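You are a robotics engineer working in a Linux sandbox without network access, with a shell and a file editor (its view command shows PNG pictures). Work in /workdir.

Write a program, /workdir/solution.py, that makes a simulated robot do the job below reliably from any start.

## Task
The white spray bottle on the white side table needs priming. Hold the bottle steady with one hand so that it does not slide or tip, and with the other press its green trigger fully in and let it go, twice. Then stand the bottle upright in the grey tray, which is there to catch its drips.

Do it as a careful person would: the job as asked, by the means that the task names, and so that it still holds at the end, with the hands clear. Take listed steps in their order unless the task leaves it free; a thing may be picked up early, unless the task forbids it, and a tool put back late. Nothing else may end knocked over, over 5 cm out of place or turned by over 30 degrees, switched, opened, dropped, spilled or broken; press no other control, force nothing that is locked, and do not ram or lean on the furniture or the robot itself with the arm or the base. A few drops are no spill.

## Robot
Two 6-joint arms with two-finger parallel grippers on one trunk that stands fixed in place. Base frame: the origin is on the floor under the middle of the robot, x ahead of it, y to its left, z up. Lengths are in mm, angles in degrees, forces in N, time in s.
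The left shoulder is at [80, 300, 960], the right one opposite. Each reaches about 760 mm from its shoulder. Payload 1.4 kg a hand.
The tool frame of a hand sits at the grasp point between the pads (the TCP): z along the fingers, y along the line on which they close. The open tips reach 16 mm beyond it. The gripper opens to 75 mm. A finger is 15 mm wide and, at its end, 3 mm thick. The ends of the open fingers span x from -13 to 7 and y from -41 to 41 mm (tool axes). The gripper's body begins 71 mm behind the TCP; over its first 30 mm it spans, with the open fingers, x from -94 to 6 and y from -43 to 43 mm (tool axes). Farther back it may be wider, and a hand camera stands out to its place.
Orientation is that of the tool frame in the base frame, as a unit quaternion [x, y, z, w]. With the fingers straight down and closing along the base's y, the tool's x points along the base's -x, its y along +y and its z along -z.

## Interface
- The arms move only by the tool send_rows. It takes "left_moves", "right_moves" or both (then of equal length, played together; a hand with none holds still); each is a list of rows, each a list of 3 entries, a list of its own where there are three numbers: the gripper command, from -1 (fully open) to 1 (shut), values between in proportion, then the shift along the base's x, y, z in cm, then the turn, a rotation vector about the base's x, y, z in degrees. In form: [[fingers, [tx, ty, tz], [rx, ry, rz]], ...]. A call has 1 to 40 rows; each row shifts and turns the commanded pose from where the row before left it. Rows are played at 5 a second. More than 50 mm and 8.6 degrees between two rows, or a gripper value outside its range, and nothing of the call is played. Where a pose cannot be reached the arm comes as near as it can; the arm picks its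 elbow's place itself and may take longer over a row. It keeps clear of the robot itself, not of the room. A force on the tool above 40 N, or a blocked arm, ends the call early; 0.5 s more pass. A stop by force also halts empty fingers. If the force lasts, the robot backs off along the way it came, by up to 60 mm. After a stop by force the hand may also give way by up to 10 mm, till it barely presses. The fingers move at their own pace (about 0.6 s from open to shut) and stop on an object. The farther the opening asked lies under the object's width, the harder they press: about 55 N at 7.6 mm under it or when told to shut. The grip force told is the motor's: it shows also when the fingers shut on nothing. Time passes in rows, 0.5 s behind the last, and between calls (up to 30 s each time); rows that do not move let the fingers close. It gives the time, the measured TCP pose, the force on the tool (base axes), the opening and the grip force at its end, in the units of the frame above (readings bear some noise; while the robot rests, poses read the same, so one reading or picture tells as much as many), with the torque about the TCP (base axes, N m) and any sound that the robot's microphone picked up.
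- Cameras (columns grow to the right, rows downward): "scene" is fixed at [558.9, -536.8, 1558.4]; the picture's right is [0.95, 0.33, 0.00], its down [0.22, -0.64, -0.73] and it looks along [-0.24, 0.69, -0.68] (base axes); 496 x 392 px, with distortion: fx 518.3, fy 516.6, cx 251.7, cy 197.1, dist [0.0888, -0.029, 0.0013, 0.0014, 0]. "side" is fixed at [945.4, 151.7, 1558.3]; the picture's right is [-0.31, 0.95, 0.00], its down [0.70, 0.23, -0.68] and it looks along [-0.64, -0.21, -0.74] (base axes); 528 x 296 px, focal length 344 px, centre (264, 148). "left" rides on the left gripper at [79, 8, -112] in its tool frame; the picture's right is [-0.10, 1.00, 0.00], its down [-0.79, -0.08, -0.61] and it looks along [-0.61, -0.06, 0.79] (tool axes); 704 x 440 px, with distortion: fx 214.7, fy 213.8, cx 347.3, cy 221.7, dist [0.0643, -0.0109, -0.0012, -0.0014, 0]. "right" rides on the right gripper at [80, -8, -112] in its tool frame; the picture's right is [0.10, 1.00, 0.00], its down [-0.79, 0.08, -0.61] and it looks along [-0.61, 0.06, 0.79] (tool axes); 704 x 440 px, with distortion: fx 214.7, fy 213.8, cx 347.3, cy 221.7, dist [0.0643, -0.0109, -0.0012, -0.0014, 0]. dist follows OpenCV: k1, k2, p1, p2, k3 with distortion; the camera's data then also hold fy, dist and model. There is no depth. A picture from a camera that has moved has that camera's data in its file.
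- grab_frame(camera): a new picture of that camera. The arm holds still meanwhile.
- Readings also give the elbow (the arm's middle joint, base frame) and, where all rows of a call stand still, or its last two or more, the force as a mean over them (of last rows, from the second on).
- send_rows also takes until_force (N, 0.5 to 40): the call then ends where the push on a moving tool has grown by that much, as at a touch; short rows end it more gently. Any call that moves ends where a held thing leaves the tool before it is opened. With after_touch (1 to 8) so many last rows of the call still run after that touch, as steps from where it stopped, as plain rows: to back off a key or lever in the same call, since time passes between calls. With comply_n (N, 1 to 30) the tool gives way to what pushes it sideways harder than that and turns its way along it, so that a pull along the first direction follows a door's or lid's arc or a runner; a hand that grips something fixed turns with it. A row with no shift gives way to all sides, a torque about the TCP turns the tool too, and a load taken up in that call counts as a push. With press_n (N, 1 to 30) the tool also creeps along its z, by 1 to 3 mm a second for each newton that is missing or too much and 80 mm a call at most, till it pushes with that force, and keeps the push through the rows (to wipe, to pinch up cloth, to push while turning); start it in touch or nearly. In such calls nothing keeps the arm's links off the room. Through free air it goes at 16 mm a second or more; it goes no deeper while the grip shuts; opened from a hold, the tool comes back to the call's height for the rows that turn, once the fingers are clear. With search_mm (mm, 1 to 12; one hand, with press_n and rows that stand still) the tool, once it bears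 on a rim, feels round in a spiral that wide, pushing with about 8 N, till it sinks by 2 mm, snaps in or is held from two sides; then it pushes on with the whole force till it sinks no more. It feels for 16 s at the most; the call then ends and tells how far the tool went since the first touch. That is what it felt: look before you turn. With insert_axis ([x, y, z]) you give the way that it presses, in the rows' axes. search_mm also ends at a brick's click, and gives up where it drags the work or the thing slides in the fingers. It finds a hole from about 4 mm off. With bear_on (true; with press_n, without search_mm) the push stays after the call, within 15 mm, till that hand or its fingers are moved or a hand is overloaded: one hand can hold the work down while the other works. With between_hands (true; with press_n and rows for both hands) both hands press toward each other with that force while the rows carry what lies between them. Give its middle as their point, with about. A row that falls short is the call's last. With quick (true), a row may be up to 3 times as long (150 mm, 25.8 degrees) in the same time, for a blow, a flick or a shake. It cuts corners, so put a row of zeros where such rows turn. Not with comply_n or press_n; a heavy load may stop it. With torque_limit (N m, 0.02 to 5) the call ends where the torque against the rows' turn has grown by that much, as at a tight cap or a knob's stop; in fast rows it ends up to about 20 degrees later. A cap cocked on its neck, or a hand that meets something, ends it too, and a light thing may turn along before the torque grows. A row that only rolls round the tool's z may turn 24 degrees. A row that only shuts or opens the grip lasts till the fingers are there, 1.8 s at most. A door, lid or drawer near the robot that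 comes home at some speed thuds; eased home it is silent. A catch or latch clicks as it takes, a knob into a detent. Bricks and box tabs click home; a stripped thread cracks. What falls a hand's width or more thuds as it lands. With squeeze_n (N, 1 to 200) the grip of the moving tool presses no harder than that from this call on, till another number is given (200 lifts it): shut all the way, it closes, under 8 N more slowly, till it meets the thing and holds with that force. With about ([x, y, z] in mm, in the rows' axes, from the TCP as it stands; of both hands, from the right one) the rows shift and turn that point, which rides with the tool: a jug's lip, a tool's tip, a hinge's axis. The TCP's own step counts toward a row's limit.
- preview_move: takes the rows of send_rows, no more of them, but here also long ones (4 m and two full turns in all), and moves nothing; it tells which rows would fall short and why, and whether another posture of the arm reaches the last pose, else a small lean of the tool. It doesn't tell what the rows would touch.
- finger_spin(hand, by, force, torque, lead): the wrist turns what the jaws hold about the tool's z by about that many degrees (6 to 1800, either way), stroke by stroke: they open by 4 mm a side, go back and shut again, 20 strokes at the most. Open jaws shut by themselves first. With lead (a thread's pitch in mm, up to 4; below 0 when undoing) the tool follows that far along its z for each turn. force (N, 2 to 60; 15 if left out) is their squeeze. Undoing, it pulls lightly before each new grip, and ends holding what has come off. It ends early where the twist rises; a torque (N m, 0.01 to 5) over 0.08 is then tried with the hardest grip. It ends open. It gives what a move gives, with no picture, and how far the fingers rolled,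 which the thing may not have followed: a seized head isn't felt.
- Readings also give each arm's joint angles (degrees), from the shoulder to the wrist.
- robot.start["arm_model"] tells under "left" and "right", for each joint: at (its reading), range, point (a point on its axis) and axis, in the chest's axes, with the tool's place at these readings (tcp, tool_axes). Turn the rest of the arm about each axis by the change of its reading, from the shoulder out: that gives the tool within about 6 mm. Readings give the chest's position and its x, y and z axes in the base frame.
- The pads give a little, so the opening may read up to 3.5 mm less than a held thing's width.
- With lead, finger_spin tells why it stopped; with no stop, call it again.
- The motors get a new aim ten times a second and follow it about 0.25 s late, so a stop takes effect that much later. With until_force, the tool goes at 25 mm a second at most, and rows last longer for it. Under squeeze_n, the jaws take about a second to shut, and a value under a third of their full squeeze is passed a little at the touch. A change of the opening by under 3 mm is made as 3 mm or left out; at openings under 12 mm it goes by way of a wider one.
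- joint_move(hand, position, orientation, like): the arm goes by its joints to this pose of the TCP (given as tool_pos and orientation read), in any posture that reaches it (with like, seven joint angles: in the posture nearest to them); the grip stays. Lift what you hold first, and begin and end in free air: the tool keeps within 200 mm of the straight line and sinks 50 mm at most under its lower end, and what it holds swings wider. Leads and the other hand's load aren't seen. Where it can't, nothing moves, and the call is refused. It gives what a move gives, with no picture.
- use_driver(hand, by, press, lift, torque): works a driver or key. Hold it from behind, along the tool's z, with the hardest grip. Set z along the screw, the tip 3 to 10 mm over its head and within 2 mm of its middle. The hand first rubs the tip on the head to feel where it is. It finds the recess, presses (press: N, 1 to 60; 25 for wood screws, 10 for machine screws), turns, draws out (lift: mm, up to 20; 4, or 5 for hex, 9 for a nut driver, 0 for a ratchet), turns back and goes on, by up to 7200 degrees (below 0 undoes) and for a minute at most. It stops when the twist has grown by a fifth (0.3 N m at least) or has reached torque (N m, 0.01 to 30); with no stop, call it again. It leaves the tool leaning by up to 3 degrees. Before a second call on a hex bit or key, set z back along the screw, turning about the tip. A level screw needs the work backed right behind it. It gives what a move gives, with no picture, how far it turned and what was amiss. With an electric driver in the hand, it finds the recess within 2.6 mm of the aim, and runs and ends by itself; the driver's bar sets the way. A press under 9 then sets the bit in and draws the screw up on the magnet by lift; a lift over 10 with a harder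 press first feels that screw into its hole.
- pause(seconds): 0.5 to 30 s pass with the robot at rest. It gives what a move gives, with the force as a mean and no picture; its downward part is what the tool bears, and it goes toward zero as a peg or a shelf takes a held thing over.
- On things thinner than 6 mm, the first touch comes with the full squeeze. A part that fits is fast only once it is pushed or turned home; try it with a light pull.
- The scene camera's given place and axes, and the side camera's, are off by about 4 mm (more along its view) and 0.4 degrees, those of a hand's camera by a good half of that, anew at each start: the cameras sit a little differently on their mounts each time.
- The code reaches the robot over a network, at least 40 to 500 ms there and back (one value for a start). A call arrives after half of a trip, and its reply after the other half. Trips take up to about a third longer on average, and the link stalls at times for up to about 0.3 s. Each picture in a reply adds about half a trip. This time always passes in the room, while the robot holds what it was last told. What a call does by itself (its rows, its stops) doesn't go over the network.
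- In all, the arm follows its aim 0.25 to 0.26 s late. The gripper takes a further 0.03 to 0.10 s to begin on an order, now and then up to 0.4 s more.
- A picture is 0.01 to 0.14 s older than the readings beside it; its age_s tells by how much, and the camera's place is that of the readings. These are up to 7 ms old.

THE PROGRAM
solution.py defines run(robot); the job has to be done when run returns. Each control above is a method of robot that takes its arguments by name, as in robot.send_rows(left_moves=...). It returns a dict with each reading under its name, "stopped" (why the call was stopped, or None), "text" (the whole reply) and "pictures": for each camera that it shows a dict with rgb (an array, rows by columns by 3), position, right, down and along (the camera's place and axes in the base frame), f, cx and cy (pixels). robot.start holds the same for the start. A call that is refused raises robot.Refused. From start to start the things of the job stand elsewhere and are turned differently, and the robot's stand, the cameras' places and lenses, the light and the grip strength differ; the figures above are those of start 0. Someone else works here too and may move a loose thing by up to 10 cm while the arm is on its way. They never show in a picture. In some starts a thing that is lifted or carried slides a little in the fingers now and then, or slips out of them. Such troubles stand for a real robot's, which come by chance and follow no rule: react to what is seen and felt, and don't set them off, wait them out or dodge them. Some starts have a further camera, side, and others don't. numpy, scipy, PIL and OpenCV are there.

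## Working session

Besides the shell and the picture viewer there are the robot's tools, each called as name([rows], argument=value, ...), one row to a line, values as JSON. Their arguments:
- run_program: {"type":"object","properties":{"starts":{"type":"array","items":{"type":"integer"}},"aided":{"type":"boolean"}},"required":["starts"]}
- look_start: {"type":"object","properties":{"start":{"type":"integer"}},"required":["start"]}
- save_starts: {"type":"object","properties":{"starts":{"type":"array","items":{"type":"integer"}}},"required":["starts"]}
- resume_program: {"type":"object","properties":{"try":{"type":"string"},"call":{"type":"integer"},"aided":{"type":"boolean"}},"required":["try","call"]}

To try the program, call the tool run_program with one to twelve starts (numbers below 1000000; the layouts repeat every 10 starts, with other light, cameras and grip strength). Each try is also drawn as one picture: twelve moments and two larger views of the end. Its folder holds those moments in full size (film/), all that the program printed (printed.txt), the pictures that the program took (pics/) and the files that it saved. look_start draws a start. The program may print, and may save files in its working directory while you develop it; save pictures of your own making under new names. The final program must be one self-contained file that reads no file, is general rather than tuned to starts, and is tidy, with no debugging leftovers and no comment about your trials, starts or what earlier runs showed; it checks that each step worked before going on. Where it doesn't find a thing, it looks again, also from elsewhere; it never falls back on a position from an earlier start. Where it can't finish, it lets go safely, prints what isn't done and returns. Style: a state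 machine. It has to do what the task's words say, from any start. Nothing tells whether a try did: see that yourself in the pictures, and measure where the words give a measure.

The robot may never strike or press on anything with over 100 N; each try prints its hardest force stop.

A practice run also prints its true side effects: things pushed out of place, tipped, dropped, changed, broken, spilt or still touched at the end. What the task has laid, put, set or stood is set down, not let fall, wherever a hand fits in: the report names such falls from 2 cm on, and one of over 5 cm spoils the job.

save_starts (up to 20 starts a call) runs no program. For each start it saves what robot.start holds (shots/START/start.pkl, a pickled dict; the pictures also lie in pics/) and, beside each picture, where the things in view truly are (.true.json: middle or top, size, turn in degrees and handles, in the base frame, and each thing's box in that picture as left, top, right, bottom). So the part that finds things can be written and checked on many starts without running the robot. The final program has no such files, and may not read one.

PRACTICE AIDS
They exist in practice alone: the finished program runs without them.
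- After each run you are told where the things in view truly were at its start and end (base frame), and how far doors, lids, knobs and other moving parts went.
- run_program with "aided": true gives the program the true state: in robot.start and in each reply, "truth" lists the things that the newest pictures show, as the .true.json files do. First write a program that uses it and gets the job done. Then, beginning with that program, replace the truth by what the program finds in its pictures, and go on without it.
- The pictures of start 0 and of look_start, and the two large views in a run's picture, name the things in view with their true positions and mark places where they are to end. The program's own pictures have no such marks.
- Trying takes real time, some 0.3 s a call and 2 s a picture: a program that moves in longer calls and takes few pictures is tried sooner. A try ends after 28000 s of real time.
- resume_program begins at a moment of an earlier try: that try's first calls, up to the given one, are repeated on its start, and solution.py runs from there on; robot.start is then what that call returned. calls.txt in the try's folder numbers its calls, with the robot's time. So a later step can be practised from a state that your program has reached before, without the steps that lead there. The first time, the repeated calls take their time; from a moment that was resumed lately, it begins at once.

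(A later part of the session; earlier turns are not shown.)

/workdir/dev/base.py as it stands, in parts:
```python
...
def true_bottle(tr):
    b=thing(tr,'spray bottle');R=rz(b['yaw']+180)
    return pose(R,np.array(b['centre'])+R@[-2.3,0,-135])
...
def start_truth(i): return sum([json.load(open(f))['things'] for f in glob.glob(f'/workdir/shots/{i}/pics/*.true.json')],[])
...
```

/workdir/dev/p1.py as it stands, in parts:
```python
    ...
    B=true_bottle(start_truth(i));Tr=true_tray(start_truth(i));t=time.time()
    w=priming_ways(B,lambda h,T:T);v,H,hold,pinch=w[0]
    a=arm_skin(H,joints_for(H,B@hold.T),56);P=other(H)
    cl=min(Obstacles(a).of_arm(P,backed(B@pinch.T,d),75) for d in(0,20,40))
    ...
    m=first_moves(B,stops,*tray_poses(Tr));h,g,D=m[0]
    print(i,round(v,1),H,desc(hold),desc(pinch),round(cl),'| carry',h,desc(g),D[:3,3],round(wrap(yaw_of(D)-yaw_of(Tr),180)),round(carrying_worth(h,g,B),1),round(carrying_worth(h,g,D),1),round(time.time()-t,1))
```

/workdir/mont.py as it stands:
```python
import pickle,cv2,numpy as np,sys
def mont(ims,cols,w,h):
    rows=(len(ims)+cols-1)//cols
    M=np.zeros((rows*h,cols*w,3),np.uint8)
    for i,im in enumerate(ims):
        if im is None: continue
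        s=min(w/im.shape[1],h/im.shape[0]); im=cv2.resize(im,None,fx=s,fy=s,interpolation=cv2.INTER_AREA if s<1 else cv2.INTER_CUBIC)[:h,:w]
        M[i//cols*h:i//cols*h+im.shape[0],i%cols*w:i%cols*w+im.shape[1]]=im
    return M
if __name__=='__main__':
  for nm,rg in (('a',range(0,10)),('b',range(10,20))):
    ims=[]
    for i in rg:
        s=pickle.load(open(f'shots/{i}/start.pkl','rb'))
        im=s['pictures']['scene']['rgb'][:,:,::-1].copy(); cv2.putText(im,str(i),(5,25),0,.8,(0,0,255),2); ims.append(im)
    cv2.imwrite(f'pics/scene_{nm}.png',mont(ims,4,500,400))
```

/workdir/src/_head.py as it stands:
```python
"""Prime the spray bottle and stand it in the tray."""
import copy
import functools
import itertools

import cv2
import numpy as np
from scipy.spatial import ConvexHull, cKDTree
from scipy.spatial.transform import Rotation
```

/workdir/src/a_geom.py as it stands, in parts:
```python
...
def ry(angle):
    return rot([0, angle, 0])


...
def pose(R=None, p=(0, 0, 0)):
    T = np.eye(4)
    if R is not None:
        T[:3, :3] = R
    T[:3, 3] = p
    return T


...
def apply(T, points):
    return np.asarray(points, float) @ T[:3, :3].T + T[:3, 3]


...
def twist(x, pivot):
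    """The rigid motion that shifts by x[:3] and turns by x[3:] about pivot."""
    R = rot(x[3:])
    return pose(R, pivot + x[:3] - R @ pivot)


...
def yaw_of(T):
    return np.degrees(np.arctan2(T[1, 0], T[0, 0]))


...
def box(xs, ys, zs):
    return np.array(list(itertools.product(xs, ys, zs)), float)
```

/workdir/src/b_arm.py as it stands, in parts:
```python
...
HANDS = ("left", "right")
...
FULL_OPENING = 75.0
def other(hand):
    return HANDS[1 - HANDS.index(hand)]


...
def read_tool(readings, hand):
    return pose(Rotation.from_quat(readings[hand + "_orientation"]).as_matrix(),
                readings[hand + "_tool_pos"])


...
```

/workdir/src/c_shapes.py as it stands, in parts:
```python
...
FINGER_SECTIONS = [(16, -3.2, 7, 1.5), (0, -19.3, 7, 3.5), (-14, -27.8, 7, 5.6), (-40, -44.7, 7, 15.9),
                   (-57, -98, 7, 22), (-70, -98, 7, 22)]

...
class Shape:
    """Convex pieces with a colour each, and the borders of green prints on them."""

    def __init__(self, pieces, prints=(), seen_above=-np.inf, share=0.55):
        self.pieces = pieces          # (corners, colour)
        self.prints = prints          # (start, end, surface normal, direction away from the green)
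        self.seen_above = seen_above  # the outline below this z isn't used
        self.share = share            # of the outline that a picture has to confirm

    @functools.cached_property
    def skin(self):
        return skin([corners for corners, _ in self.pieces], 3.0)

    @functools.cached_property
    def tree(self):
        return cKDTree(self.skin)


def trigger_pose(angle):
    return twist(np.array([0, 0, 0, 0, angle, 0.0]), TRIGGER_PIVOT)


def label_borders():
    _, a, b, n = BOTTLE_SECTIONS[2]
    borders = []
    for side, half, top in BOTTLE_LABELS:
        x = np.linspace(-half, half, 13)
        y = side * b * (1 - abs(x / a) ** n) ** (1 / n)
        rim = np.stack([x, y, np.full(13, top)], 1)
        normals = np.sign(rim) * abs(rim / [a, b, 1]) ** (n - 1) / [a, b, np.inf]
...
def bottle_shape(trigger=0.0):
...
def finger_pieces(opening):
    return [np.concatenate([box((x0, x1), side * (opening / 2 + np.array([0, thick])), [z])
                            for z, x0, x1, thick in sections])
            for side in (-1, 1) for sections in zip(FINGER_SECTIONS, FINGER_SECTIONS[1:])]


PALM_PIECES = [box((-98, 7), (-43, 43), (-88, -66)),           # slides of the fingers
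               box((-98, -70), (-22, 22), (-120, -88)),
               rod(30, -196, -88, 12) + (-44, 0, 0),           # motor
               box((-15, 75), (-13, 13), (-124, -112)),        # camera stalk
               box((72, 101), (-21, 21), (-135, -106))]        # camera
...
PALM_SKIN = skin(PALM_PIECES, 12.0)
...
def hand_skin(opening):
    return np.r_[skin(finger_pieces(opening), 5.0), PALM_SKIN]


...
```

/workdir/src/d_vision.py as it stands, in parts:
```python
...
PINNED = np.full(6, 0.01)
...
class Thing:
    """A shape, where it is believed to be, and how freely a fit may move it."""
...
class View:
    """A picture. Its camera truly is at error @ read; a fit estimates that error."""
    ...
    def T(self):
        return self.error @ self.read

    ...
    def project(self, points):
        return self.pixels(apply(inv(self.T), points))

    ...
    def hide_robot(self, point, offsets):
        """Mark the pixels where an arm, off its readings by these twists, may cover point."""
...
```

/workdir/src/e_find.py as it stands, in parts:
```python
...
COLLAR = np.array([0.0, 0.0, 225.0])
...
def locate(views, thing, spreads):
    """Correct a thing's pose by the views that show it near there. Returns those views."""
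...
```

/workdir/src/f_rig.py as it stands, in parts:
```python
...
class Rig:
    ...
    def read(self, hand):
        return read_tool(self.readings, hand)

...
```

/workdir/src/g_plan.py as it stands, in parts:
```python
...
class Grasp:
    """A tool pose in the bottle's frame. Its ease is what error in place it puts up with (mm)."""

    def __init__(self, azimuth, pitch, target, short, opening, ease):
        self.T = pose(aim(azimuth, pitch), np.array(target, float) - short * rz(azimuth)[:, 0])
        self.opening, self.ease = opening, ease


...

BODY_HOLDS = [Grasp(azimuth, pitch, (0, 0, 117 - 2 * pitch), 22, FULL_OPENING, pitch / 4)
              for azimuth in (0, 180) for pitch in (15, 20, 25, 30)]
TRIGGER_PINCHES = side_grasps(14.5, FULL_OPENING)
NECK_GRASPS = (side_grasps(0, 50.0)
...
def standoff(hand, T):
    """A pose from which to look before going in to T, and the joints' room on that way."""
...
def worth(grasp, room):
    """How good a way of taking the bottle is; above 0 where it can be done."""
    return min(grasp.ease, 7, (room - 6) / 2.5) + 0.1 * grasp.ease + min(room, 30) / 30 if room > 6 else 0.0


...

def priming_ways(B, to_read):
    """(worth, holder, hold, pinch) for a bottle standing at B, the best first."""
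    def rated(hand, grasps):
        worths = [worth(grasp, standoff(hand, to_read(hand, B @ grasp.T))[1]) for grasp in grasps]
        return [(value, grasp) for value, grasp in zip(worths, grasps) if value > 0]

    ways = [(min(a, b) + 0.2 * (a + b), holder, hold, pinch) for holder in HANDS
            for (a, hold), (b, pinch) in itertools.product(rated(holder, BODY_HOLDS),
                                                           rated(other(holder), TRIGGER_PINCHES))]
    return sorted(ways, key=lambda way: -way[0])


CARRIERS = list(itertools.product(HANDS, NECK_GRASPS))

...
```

```bash
cd /workdir && cat > /tmp/t.py <<'E'
exec(open('/workdir/dev/base.py').read())
def desc(g): return f'az{yaw_of(g.T@pose(ry(-90))):.0f} p{np.degrees(np.arcsin(-g.T[2,2])):.0f}'
for h in BODY_HOLDS:
    a=apply(h.T,hand_skin(56));t=cKDTree(a);d,_=bottle_shape().tree.query(apply(h.T,PALM_SKIN))
    out=[]
    for p in TRIGGER_PINCHES[:16]:
        b=apply(p.T,hand_skin(75));dd,_=t.query(b);out.append(int(dd.min()))
    print(desc(h),'low',a[:,2].min().round(),'palm',d.min().round(),'top',a[a[:,0].__abs__()<60][:,2].max().round(),out,b[dd.argmin()])
print([desc(p) for p in TRIGGER_PINCHES[:16]])
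E
python /tmp/t.py
```

```text
az0 p15 low 17.0 palm 32.0 top 199.0 [1, 0, 4, 8, 8, 9, 11, 14, 19, 20, 21, 23, 29, 29, 30, 30] [-21.3 -23.1 198.8]
az0 p20 low 18.0 palm 28.0 top 194.0 [0, 3, 8, 10, 0, 6, 10, 13, 10, 12, 15, 18, 19, 20, 21, 21] [-20.9 -22.6 189.4]
az0 p25 low 20.0 palm 21.0 top 190.0 [1, 6, 11, 13, 3, 9, 13, 15, 8, 12, 14, 15, 13, 15, 15, 15] [-20.9 -22.6 189.4]
az0 p30 low 23.0 palm 12.0 top 190.0 [3, 8, 13, 12, 8, 12, 12, 12, 12, 13, 11, 11, 13, 13, 12, 12] [-23.7  -9.9 184.7]
az180 p15 low 17.0 palm 19.0 top 199.0 [0, 0, 1, 1, 0, 0, 0, 0, 0, 0, 0, 1, 1, 0, 0, 1] [ 62.  -20.9 199.2]
az180 p20 low 18.0 palm 14.0 top 194.0 [0, 0, 0, 0, 0, 1, 1, 1, 1, 1, 1, 1, 1, 1, 0, 0] [ 77.6 -22.4 201.6]
az180 p25 low 20.0 palm 16.0 top 190.0 [1, 2, 2, 2, 1, 1, 1, 1, 0, 1, 1, 1, 1, 1, 0, 0] [ 77.6 -22.4 201.6]
az180 p30 low 23.0 palm 12.0 top 190.0 [1, 1, 0, 1, 1, 2, 1, 1, 1, 0, 1, 1, 1, 1, 1, 0] [ 49.   14.9 185.3]
['az80 p-0', 'az80 p7', 'az80 p14', 'az80 p20', 'az90 p-0', 'az90 p7', 'az90 p14', 'az90 p20', 'az100 p-0', 'az100 p7', 'az100 p14', 'az100 p20', 'az110 p-0', 'az110 p7', 'az110 p14', 'az110 p20']
```

```bash
cd /workdir && cat > /tmp/t.py <<'E'
exec(open('/workdir/dev/base.py').read())
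ims=[]
def over(e,h,B,off,S=2.2):
    v=View(e['cam'],e['pic'],e['r']);v.hide_robot(apply(B,COLLAR),Z)
    k=locate([v],Thing(bottle_shape(),B,PINNED),[0,40]);v=k[0]
    T=read_tool(e['r'],h);T=twist(np.array(off),T[:3,3])@T
    im=cv2.resize(np.clip(255*(e['pic']['rgb'][:,:,::-1]/255)**.55,0,255).astype(np.uint8),None,fx=S,fy=S,interpolation=cv2.INTER_CUBIC)
    for p,c in [(p,(0,0,255)) for p in finger_pieces(e['r'][h+'_grip_width'])]+[(p,(0,255,255)) for p in PALM_PIECES]:
        cv2.polylines(im,[cv2.convexHull(((v.project(apply(T,p))+.5)*S).astype(np.int32))],True,c,1)
    return im[::-1,::-1][int(130*S):,int(300*S):].copy()
L=pickle.load(open('runs/007_start0/log.pkl','rb'));B=true_bottle(start_truth(0))
for i in(5,6): ims.append(over(L[i],'right',B,[5.2,-1.9,-6.9,-.6,.8,1.6]))
cv2.imwrite('pics/a.png',mont(ims,2,890,690))
E
python /tmp/t.py
```

```text
(no output)
```

View /workdir/pics/a.png

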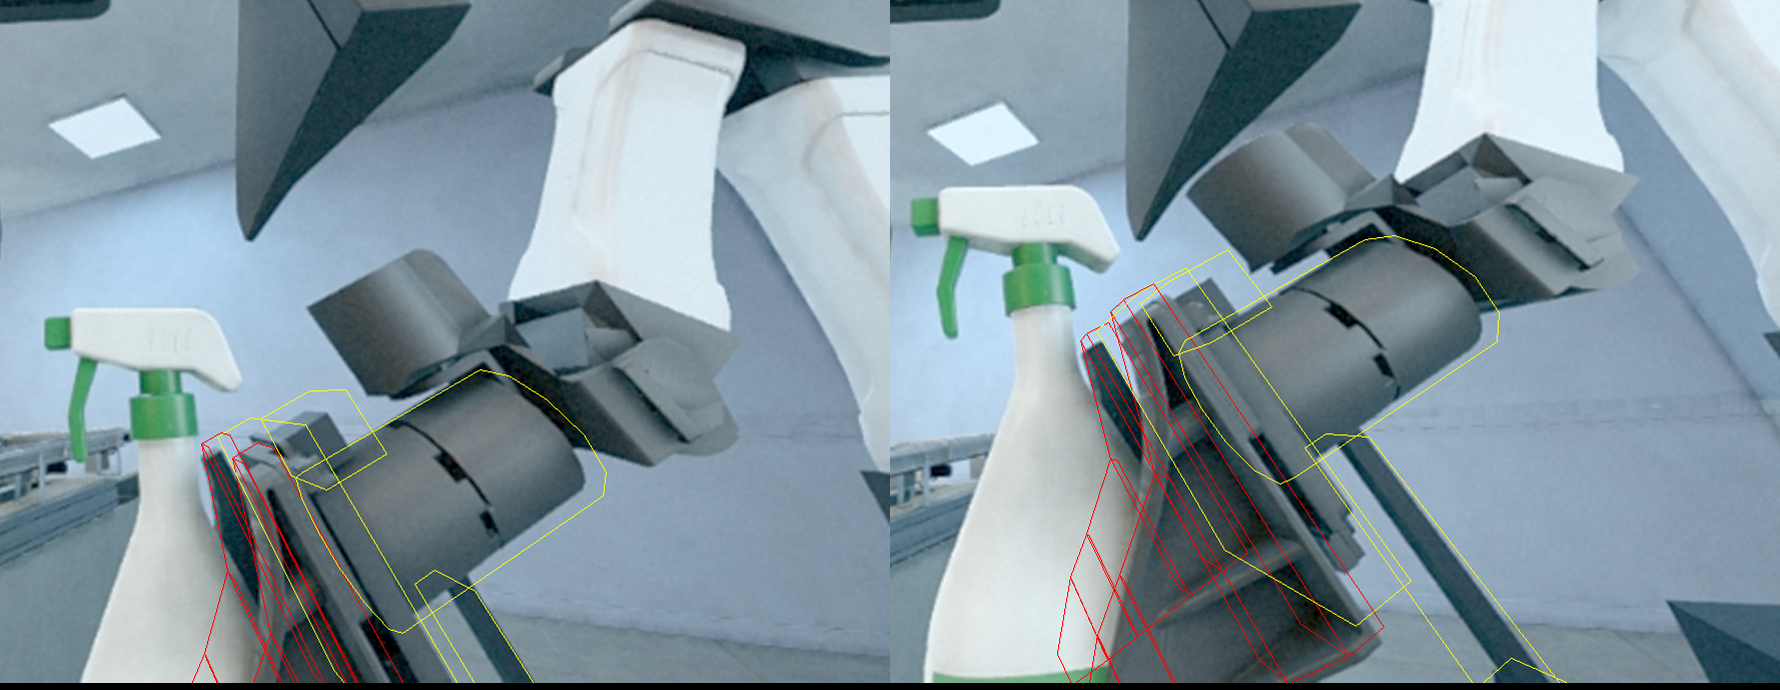

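```bash
cd /workdir && python - <<'E'
s=open('src/c_shapes.py').read()
s=s.replace("(-57, -98, 7, 22), (-70, -98, 7, 22)]","(-57, -93, 7, 22), (-70, -93, 7, 22)]")
s=s.replace("box((-98, 7), (-43, 43), (-88, -66)), ","box((-94, 7), (-43, 43), (-88, -69)), ").replace("box((-98, -70), (-22, 22), (-120, -88))","box((-94, -70), (-16, 16), (-106, -88))")
open('src/c_shapes.py','w').write(s)
s=open('src/g_plan.py').read()
a=s.index("BODY_HOLDS =");b=s.index("TRIGGER_PINCHES =")
s=s[:a]+'''HOLDS = ([Grasp(0, pitch, (0, 0, 117 - 2 * pitch), 22, FULL_OPENING, 9, 56) for pitch in (15, 20, 25, 30)]
         + [Grasp(azimuth, pitch, (10, 0, 260), 0, 66.0, 5, 22) for azimuth in (0, 180) for pitch in (20, 30, 45)])
'''+s[b:]
s=s.replace("short, opening, ease):","short, opening, ease, width=30):").replace("self.opening, self.ease = opening, ease","self.opening, self.ease, self.width = opening, ease, width")
a=s.index("def priming_ways");b=s.index("CARRIERS =")
s=s[:a]+'''@functools.cache
def gap_between(hold, pinch):
    return cKDTree(apply(hold.T, hand_skin(hold.width))).query(
        apply(pinch.T, hand_skin(75)), distance_upper_bound=30)[0].min()


def priming_ways(B):
    """(worth, holder, hold, pinch) for a bottle standing at B, the best first."""
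    def rated(hand, grasps):
        worths = [worth(grasp, standoff(hand, B @ grasp.T)[1]) for grasp in grasps]
        return [(value, grasp) for value, grasp in zip(worths, grasps) if value > 0]

    ways = [(min(a, b, gap_between(hold, pinch) - 8) + 0.3 * (a + b), holder, hold, pinch) for holder in HANDS
            for (a, hold), (b, pinch) in itertools.product(rated(holder, HOLDS),
                                                           rated(other(holder), TRIGGER_PINCHES))
            if gap_between(hold, pinch) > 10]
    return sorted(ways, key=lambda way: -way[0])


'''+s[b:]
open('src/g_plan.py','w').write(s)
s=open('dev/p1.py').read()
s=s.replace("priming_ways(B,lambda h,T:T)","priming_ways(B)").replace("B@hold.T),56)","B@hold.T),hold.width)").replace("desc(hold),","desc(hold),hold.width,round(standoff(H,B@hold.T)[1]),").replace("desc(pinch),","desc(pinch),round(standoff(P,B@pinch.T)[1]),")
open('dev/p1.py','w').write(s)
E
python dev/p1.py
```

```text
4038
0 11.1 right az0 p20 22 50 az-110 p-0 30 33 | carry left az-110 p-0 [575. 103. 823.] -8 8.8 8.8 2.3
1 8.1 right az0 p30 56 28 az-90 p14 14 17 | carry right az0 p20 [436. 220. 823.] -16 6.0 8.9 2.2
2 11.5 right az0 p20 56 31 az-100 p14 21 20 | carry right az0 p-0 [692.  35. 823.] 0 8.8 8.9 1.1
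3 8.2 right az180 p20 22 57 az80 p-0 25 23 | carry left az110 p-0 [479.4   1.9 820. ] 31 8.8 8.6 4.8
4 10.4 left az0 p15 56 37 az100 p20 19 26 | carry left az0 p20 [585.  37. 823.] 0 8.9 8.9 2.2
5 8.4 right az180 p20 22 40 az80 p-0 31 23 | carry left az110 p-0 [601. -83. 823.] 0 8.8 8.8 1.9
6 8.6 right az180 p45 22 15 az110 p-0 34 16 | carry left az110 p-0 [671. 127. 823.] 0 8.8 8.7 1.3
7 7.7 right az0 p30 56 16 az-90 p14 17 17 | carry left az0 p30 [440.  47. 823.] 0 8.9 8.9 1.7
8 10.5 left az0 p15 56 30 az100 p20 23 26 | carry right az100 p14 [627. -29. 823.] 16 5.5 7.1 2.0
9 7.3 right az180 p30 22 44 az90 p-0 23 11 | carry right az180 p-0 [702. -47. 823.] 0 8.6 8.7 0.9
```

```bash
cd /workdir && ls -la . src dev && wc -l src/* && cat src/_head.py src/a_geom.py src/b_arm.py src/c_shapes.py
```

```text
.:
total 84
drwxr-xr-x  8 agent agent  4096 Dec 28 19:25 .
drwxr-xr-x 22 root  root   4096 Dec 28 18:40 ..
drwxr-xr-x  2 agent agent  4096 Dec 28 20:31 dev
-rw-r--r--  1 agent agent   831 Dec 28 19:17 k0.py
-rw-r--r--  1 agent agent   796 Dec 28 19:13 m2.py
-rw-r--r--  1 agent agent   775 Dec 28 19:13 mont.py
drwxr-xr-x  2 agent agent  4096 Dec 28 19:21 pics
drwxr-xr-x 17 agent agent  4096 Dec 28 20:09 runs
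drwxr-xr-x 22 agent agent  4096 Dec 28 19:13 shots
-rw-r--r--  1 agent agent 33981 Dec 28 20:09 solution.py
drwxr-xr-x  2 agent agent  4096 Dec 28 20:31 src
drwxr-xr-x  3 agent agent  4096 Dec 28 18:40 start0
-rw-r--r--  1 agent agent   715 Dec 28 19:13 summ.py

dev:
total 128
drwxr-xr-x 2 agent agent 4096 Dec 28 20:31 .
drwxr-xr-x 8 agent agent 4096 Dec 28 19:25 ..
-rw-r--r-- 1 agent agent 1603 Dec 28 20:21 base.py
-rw-r--r-- 1 agent agent  852 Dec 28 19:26 cam.py
-rw-r--r-- 1 agent agent 1506 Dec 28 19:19 e2.py
-rw-r--r-- 1 agent agent 1128 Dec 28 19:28 e3.py
-rw-r--r-- 1 agent agent 1173 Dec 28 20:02 e4.py
-rw-r--r-- 1 agent agent 1628 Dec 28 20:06 e5.py
-rw-r--r-- 1 agent agent  874 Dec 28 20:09 e6.py
-rw-r--r-- 1 agent agent 1814 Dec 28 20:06 exp_common.py
-rw-r--r-- 1 agent agent  942 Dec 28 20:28 f1.py
-rw-r--r-- 1 agent agent  471 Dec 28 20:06 f2.py
-rw-r--r-- 1 agent agent  855 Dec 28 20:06 f3.py
-rw-r--r-- 1 agent agent 1615 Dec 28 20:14 f4.py
-rw-r--r-- 1 agent agent 1555 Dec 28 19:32 fingerfit.py
-rw-r--r-- 1 agent agent 1274 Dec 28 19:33 fingerfit2.py
-rw-r--r-- 1 agent agent 2026 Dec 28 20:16 g1.py
-rw-r--r-- 1 agent agent 2105 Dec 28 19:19 kin.py
-rwxr-xr-x 1 agent agent  127 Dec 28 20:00 mk.sh
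-rw-r--r-- 1 agent agent 1248 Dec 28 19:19 mv.py
-rw-r--r-- 1 agent agent  856 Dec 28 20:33 p1.py
-rw-r--r-- 1 agent agent 1290 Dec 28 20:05 r1.py
-rw-r--r-- 1 agent agent 1608 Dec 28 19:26 shape.json
-rw-r--r-- 1 agent agent 8258 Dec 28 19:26 shapefit.py
-rw-r--r-- 1 agent agent  488 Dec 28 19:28 t1.py
-rw-r--r-- 1 agent agent  550 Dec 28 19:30 v1.py
-rw-r--r-- 1 agent agent  991 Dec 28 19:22 v2.py
-rw-r--r-- 1 agent agent 1579 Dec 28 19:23 v3.py
-rw-r--r-- 1 agent agent  802 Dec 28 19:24 v4.py
-rw-r--r-- 1 agent agent 1025 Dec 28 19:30 v5.py

src:
total 68
drwxr-xr-x 2 agent agent  4096 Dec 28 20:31 .
drwxr-xr-x 8 agent agent  4096 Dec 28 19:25 ..
-rw-r--r-- 1 agent agent   224 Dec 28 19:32 _head.py
-rw-r--r-- 1 agent agent  1502 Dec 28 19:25 a_geom.py
-rw-r--r-- 1 agent agent  2565 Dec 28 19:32 b_arm.py
-rw-r--r-- 1 agent agent  6286 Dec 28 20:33 c_shapes.py
-rw-r--r-- 1 agent agent 12856 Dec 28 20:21 d_vision.py
-rw-r--r-- 1 agent agent  7865 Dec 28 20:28 e_find.py
-rw-r--r-- 1 agent agent  5080 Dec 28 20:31 f_rig.py
-rw-r--r-- 1 agent agent  7780 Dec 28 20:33 g_plan.py
   10 src/_head.py
   74 src/a_geom.py
   65 src/b_arm.py
  137 src/c_shapes.py
  250 src/d_vision.py
  182 src/e_find.py
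  120 src/f_rig.py
  160 src/g_plan.py
  998 total
"""Prime the spray bottle and stand it in the tray."""
import copy
import functools
import itertools

import cv2
import numpy as np
from scipy.spatial import ConvexHull, cKDTree
from scipy.spatial.transform import Rotation

# ---------------------------------------------------------------- geometry

UP = np.array([0.0, 0.0, 1.0])
norm = np.linalg.norm


def rot(vector):
    """Rotation matrix of a rotation vector in degrees."""
    return cv2.Rodrigues(np.radians(np.asarray(vector, float)))[0]


def rotvec(R):
    return np.degrees(Rotation.from_matrix(R).as_rotvec())


def rx(angle):
    return rot([angle, 0, 0])


def ry(angle):
    return rot([0, angle, 0])


def rz(angle):
    return rot([0, 0, angle])


def pose(R=None, p=(0, 0, 0)):
    T = np.eye(4)
    if R is not None:
        T[:3, :3] = R
    T[:3, 3] = p
    return T


def inv(T):
    return pose(T[:3, :3].T, -T[:3, :3].T @ T[:3, 3])


def apply(T, points):
    return np.asarray(points, float) @ T[:3, :3].T + T[:3, 3]


def shifted(T, by):
    return pose(T[:3, :3], T[:3, 3] + by)


def twist(x, pivot):
    """The rigid motion that shifts by x[:3] and turns by x[3:] about pivot."""
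    R = rot(x[3:])
    return pose(R, pivot + x[:3] - R @ pivot)


def wrap(angle, period=360.0):
    return (angle + period / 2) % period - period / 2


def yaw_of(T):
    return np.degrees(np.arctan2(T[1, 0], T[0, 0]))


def tilt_of(T):
    return np.degrees(np.arccos(np.clip(T[2, 2], -1, 1)))


def aim(azimuth, pitch, roll=0.0):
    """Tool orientation: fingers toward azimuth, pitch below level, camera underneath."""
    return rz(azimuth) @ ry(90 + pitch) @ rz(roll)


def box(xs, ys, zs):
    return np.array(list(itertools.product(xs, ys, zs)), float)


# ---------------------------------------------------------------- the arms

HANDS = ("left", "right")
ARM_BASE = {"left": np.array([60.0, 300.0, 960.0]), "right": np.array([60.0, -300.0, 960.0])}
SHOULDER, UPPER_ARM, FOREARM = (20, 0, 0), (0, 0, 264), (-60, 0, 245)
WRIST, WRIST_TO_TCP = (0, 0, 74), (44, 0, 166.3)
JOINT_LOW = np.array([-148.0, -88.0, 24.0, -88.0, -88.0, -118.0])
JOINT_HIGH = np.array([148.0, 118.0, 175.0, 88.0, 88.0, 118.0])
FULL_OPENING = 75.0


def other(hand):
    return HANDS[1 - HANDS.index(hand)]


def link_frames(hand, q):
    """Frames of the upper arm, forearm, wrist link and tool at joint angles q."""
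    upper = pose(rz(q[0]), ARM_BASE[hand]) @ pose(ry(q[1]), SHOULDER)
    fore = upper @ pose(ry(q[2]), UPPER_ARM)
    wrist = fore @ pose(ry(q[3]), FOREARM)
    return upper, fore, wrist, wrist @ pose(rx(q[4]) @ rz(q[5]), WRIST) @ pose(p=WRIST_TO_TCP)


def joints_for(hand, T):
    """Elbow-up joint angles for a tool pose, or None where it is out of reach."""
    w = apply(T, -np.array(WRIST_TO_TCP)) - ARM_BASE[hand]
    swing = np.degrees(np.arctan2(w[1], w[0]))
    M = rz(-swing) @ T[:3, :3]
    lean = (np.arctan2(M[0, 2], M[2, 2]) + 1) % (2 * np.pi) - 1
    out = np.hypot(w[0], w[1]) - SHOULDER[0] - WRIST[2] * np.sin(lean)
    up = w[2] - WRIST[2] * np.cos(lean)
    a, b = norm(UPPER_ARM), norm(FOREARM)
    cosine = (out ** 2 + up ** 2 - a ** 2 - b ** 2) / (2 * a * b)
    if abs(cosine) >= 1:
        return None
    bend = np.arccos(cosine)
    shoulder = np.arctan2(out, up) - np.arctan2(b * np.sin(bend), a + b * np.cos(bend))
    elbow = bend - np.arctan2(FOREARM[0], FOREARM[2])
    return np.r_[swing, np.degrees([shoulder, elbow, lean - shoulder - elbow,
                                    np.arcsin(np.clip(-M[1, 2], -1, 1)),
                                    np.arctan2(M[1, 0], M[1, 1])])]


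def joint_room(hand, *poses):
    """Degrees left to the nearest joint limit over these tool poses; below 0 is out of reach."""
    room = np.inf
    for T in poses:
        q = joints_for(hand, T)
        if q is None:
            return -90.0
        room = min(room, (q - JOINT_LOW).min(), (JOINT_HIGH - q).min())
    return room


def read_tool(readings, hand):
    return pose(Rotation.from_quat(readings[hand + "_orientation"]).as_matrix(),
                readings[hand + "_tool_pos"])


def read_joints(readings, hand):
    q = np.delete(np.array(readings[hand + "_joint angles"], float), 2) - [0, 0, 0, 0, 90, 0]
    side = 1 if hand == "left" else -1
    return q * [-side, 1, 1, 1, -side, -side]


# ---------------------------------------------------------------- shapes

WHITE, GREEN, DARK = 1, 2, 3
TABLE_TOP = 820.0

# The bottle's frame: origin under its middle, x toward the nozzle, z up.
# Sections of its body: height, half length, half width, squareness.
BOTTLE_SECTIONS = [(0, 47, 24, 2.6), (6, 52.5, 28, 2.6), (100, 53, 29, 2.6), (114, 49.6, 27.1, 2.6),
                   (129, 42, 22.9, 2.5), (145, 33.5, 20.4, 2.4), (161, 24.9, 20.8, 2.2),
                   (180, 15.3, 15.3, 2), (190.5, 13.7, 13.7, 2), (210, 13.7, 13.7, 2)]
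# Collar and stem: radius, bottom, top.
BOTTLE_ROUNDS = [(16.2, 210, 228.3), (10.9, 228.3, 240)]
# Flat parts: colour, half width, outline in x and z.
BOTTLE_SLABS = [
    (WHITE, 11.3, [(-16.9, 238.2), (43.7, 248.5), (43.7, 269.5), (-19.8, 269.5), (-31.4, 262.4)]),
    (WHITE, 11.3, [(-16.9, 238.2), (-31.4, 262.4), (-39.5, 232.4), (-33.7, 227.7)]),
    (GREEN, 7.2, [(43.7, 254), (57.5, 254), (57.5, 268.7), (43.7, 268.7)])]
TRIGGER_SLABS = [(GREEN, 6.1, [(31.1, 247), (40.1, 248), (46.5, 222.7), (39.6, 222.7)]),
                 (GREEN, 6.1, [(38.5, 203), (43.7, 203), (46.5, 222.7), (39.6, 222.7)])]
TRIGGER_PIVOT, TRIGGER_TRAVEL = np.array([35.5, 0.0, 248.0]), 20.0
# Labels: side, half length, top.
BOTTLE_LABELS = [(1, 49, 101.4), (-1, 45.2, 88.5)]
TRAY_OUTSIDE, TRAY_INSIDE, TRAY_HEIGHT, TRAY_FLOOR = (67.5, 47.5), (63.5, 43.5), 28.0, 3.0
# Sections of a finger in the tool frame: z, x from, x to, thickness.
FINGER_SECTIONS = [(16, -3.2, 7, 1.5), (0, -19.3, 7, 3.5), (-14, -27.8, 7, 5.6), (-40, -44.7, 7, 15.9),
                   (-57, -93, 7, 22), (-70, -93, 7, 22)]


def oval(z, a, b, squareness=2.0, count=32):
    t = np.linspace(0, 2 * np.pi, count, endpoint=False)
    r = (abs(np.cos(t)) ** squareness + abs(np.sin(t)) ** squareness) ** (-1 / squareness)
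    return np.stack([a * r * np.cos(t), b * r * np.sin(t), np.full(count, float(z))], 1)


def rod(radius, bottom, top, count=32):
    return np.r_[oval(bottom, radius, radius, count=count), oval(top, radius, radius, count=count)]


def slab(half_width, outline):
    return np.array([(x, y, z) for x, z in outline for y in (-half_width, half_width)], float)


def skin(pieces, spacing):
    """Points spread over the surfaces of convex pieces."""
    points = []
    for corners in pieces:
        for a, b, c in corners[ConvexHull(corners).simplices]:
            n = int(max(norm(b - a), norm(c - b), norm(a - c)) / spacing) + 1
            u, v = np.triu_indices(n + 1)
            points.append(a + np.outer(u / n, b - a) + np.outer(1 - v / n, c - a))
    points = np.concatenate(points)
    return points[np.unique(np.round(points / (0.7 * spacing)), axis=0, return_index=True)[1]]


class Shape:
    """Convex pieces with a colour each, and the borders of green prints on them."""

    def __init__(self, pieces, prints=(), seen_above=-np.inf, share=0.55):
        self.pieces = pieces          # (corners, colour)
        self.prints = prints          # (start, end, surface normal, direction away from the green)
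        self.seen_above = seen_above  # the outline below this z isn't used
        self.share = share            # of the outline that a picture has to confirm

    def skin(self):
        return skin([corners for corners, _ in self.pieces], 3.0)

    def tree(self):
        return cKDTree(self.skin)


def trigger_pose(angle):
    return twist(np.array([0, 0, 0, 0, angle, 0.0]), TRIGGER_PIVOT)


def label_borders():
    _, a, b, n = BOTTLE_SECTIONS[2]
    borders = []
    for side, half, top in BOTTLE_LABELS:
        x = np.linspace(-half, half, 13)
        y = side * b * (1 - abs(x / a) ** n) ** (1 / n)
        rim = np.stack([x, y, np.full(13, top)], 1)
        normals = np.sign(rim) * abs(rim / [a, b, 1]) ** (n - 1) / [a, b, np.inf]
        normals /= norm(normals, axis=1)[:, None]
        borders += [(rim[k], rim[k + 1], (normals[k] + normals[k + 1]) / 2, UP) for k in range(12)]
        borders += [(rim[k], rim[k] * [1, 1, 0], normals[k],
                     np.cross(normals[k], UP) * side * np.sign(x[k])) for k in (0, 12)]
    return borders


@functools.cache
def bottle_shape(trigger=0.0):
    rings = [oval(*section) for section in BOTTLE_SECTIONS]
    pieces = [(np.r_[low, high], WHITE) for low, high in zip(rings, rings[1:])]
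    pieces += [(rod(*size), GREEN) for size in BOTTLE_ROUNDS]
    pieces += [(slab(*size), colour) for colour, *size in BOTTLE_SLABS]
    pieces += [(apply(trigger_pose(trigger), slab(*size)), colour) for colour, *size in TRIGGER_SLABS]
    return Shape(pieces, label_borders(), seen_above=TRAY_HEIGHT + 4)


@functools.cache
def tray_shape():
    middles = box(*[(6 - half, half - 6) for half in TRAY_OUTSIDE], [0])
    corner = np.r_[oval(0.5, 3.7, 3.7, count=12), oval(TRAY_HEIGHT - 0.5, 4.9, 4.9, count=12)]
    return Shape([(np.concatenate([corner + middle for middle in middles]), DARK)], share=0.72)


def finger_pieces(opening):
    return [np.concatenate([box((x0, x1), side * (opening / 2 + np.array([0, thick])), [z])
                            for z, x0, x1, thick in sections])
            for side in (-1, 1) for sections in zip(FINGER_SECTIONS, FINGER_SECTIONS[1:])]


PALM_PIECES = [box((-94, 7), (-43, 43), (-88, -69)),           # slides of the fingers
               box((-94, -70), (-16, 16), (-106, -88)),
               rod(30, -196, -88, 12) + (-44, 0, 0),           # motor
               box((-15, 75), (-13, 13), (-124, -112)),        # camera stalk
               box((72, 101), (-21, 21), (-135, -106))]        # camera
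LINK_PIECES = [[box((-42, 42), (-42, 42), (-35, 300))],
               [box((-98, -20), (-40, 40), (-40, 280)), box((-40, 40), (-45, 45), (-40, 40))],
               [box((-38, 38), (-40, 40), (-35, 45)), box((-105, -30), (-32, 32), (20, 106))]]
PALM_SKIN = skin(PALM_PIECES, 12.0)
LINK_SKINS = [skin(pieces, 24.0) for pieces in LINK_PIECES]


@functools.cache
def hand_skin(opening):
    return np.r_[skin(finger_pieces(opening), 5.0), PALM_SKIN]


def arm_skin(hand, q, opening):
    *links, tool = link_frames(hand, q)
    return np.concatenate([apply(tool, hand_skin(round(opening)))]
                          + [apply(T, points) for T, points in zip(links, LINK_SKINS)])
```

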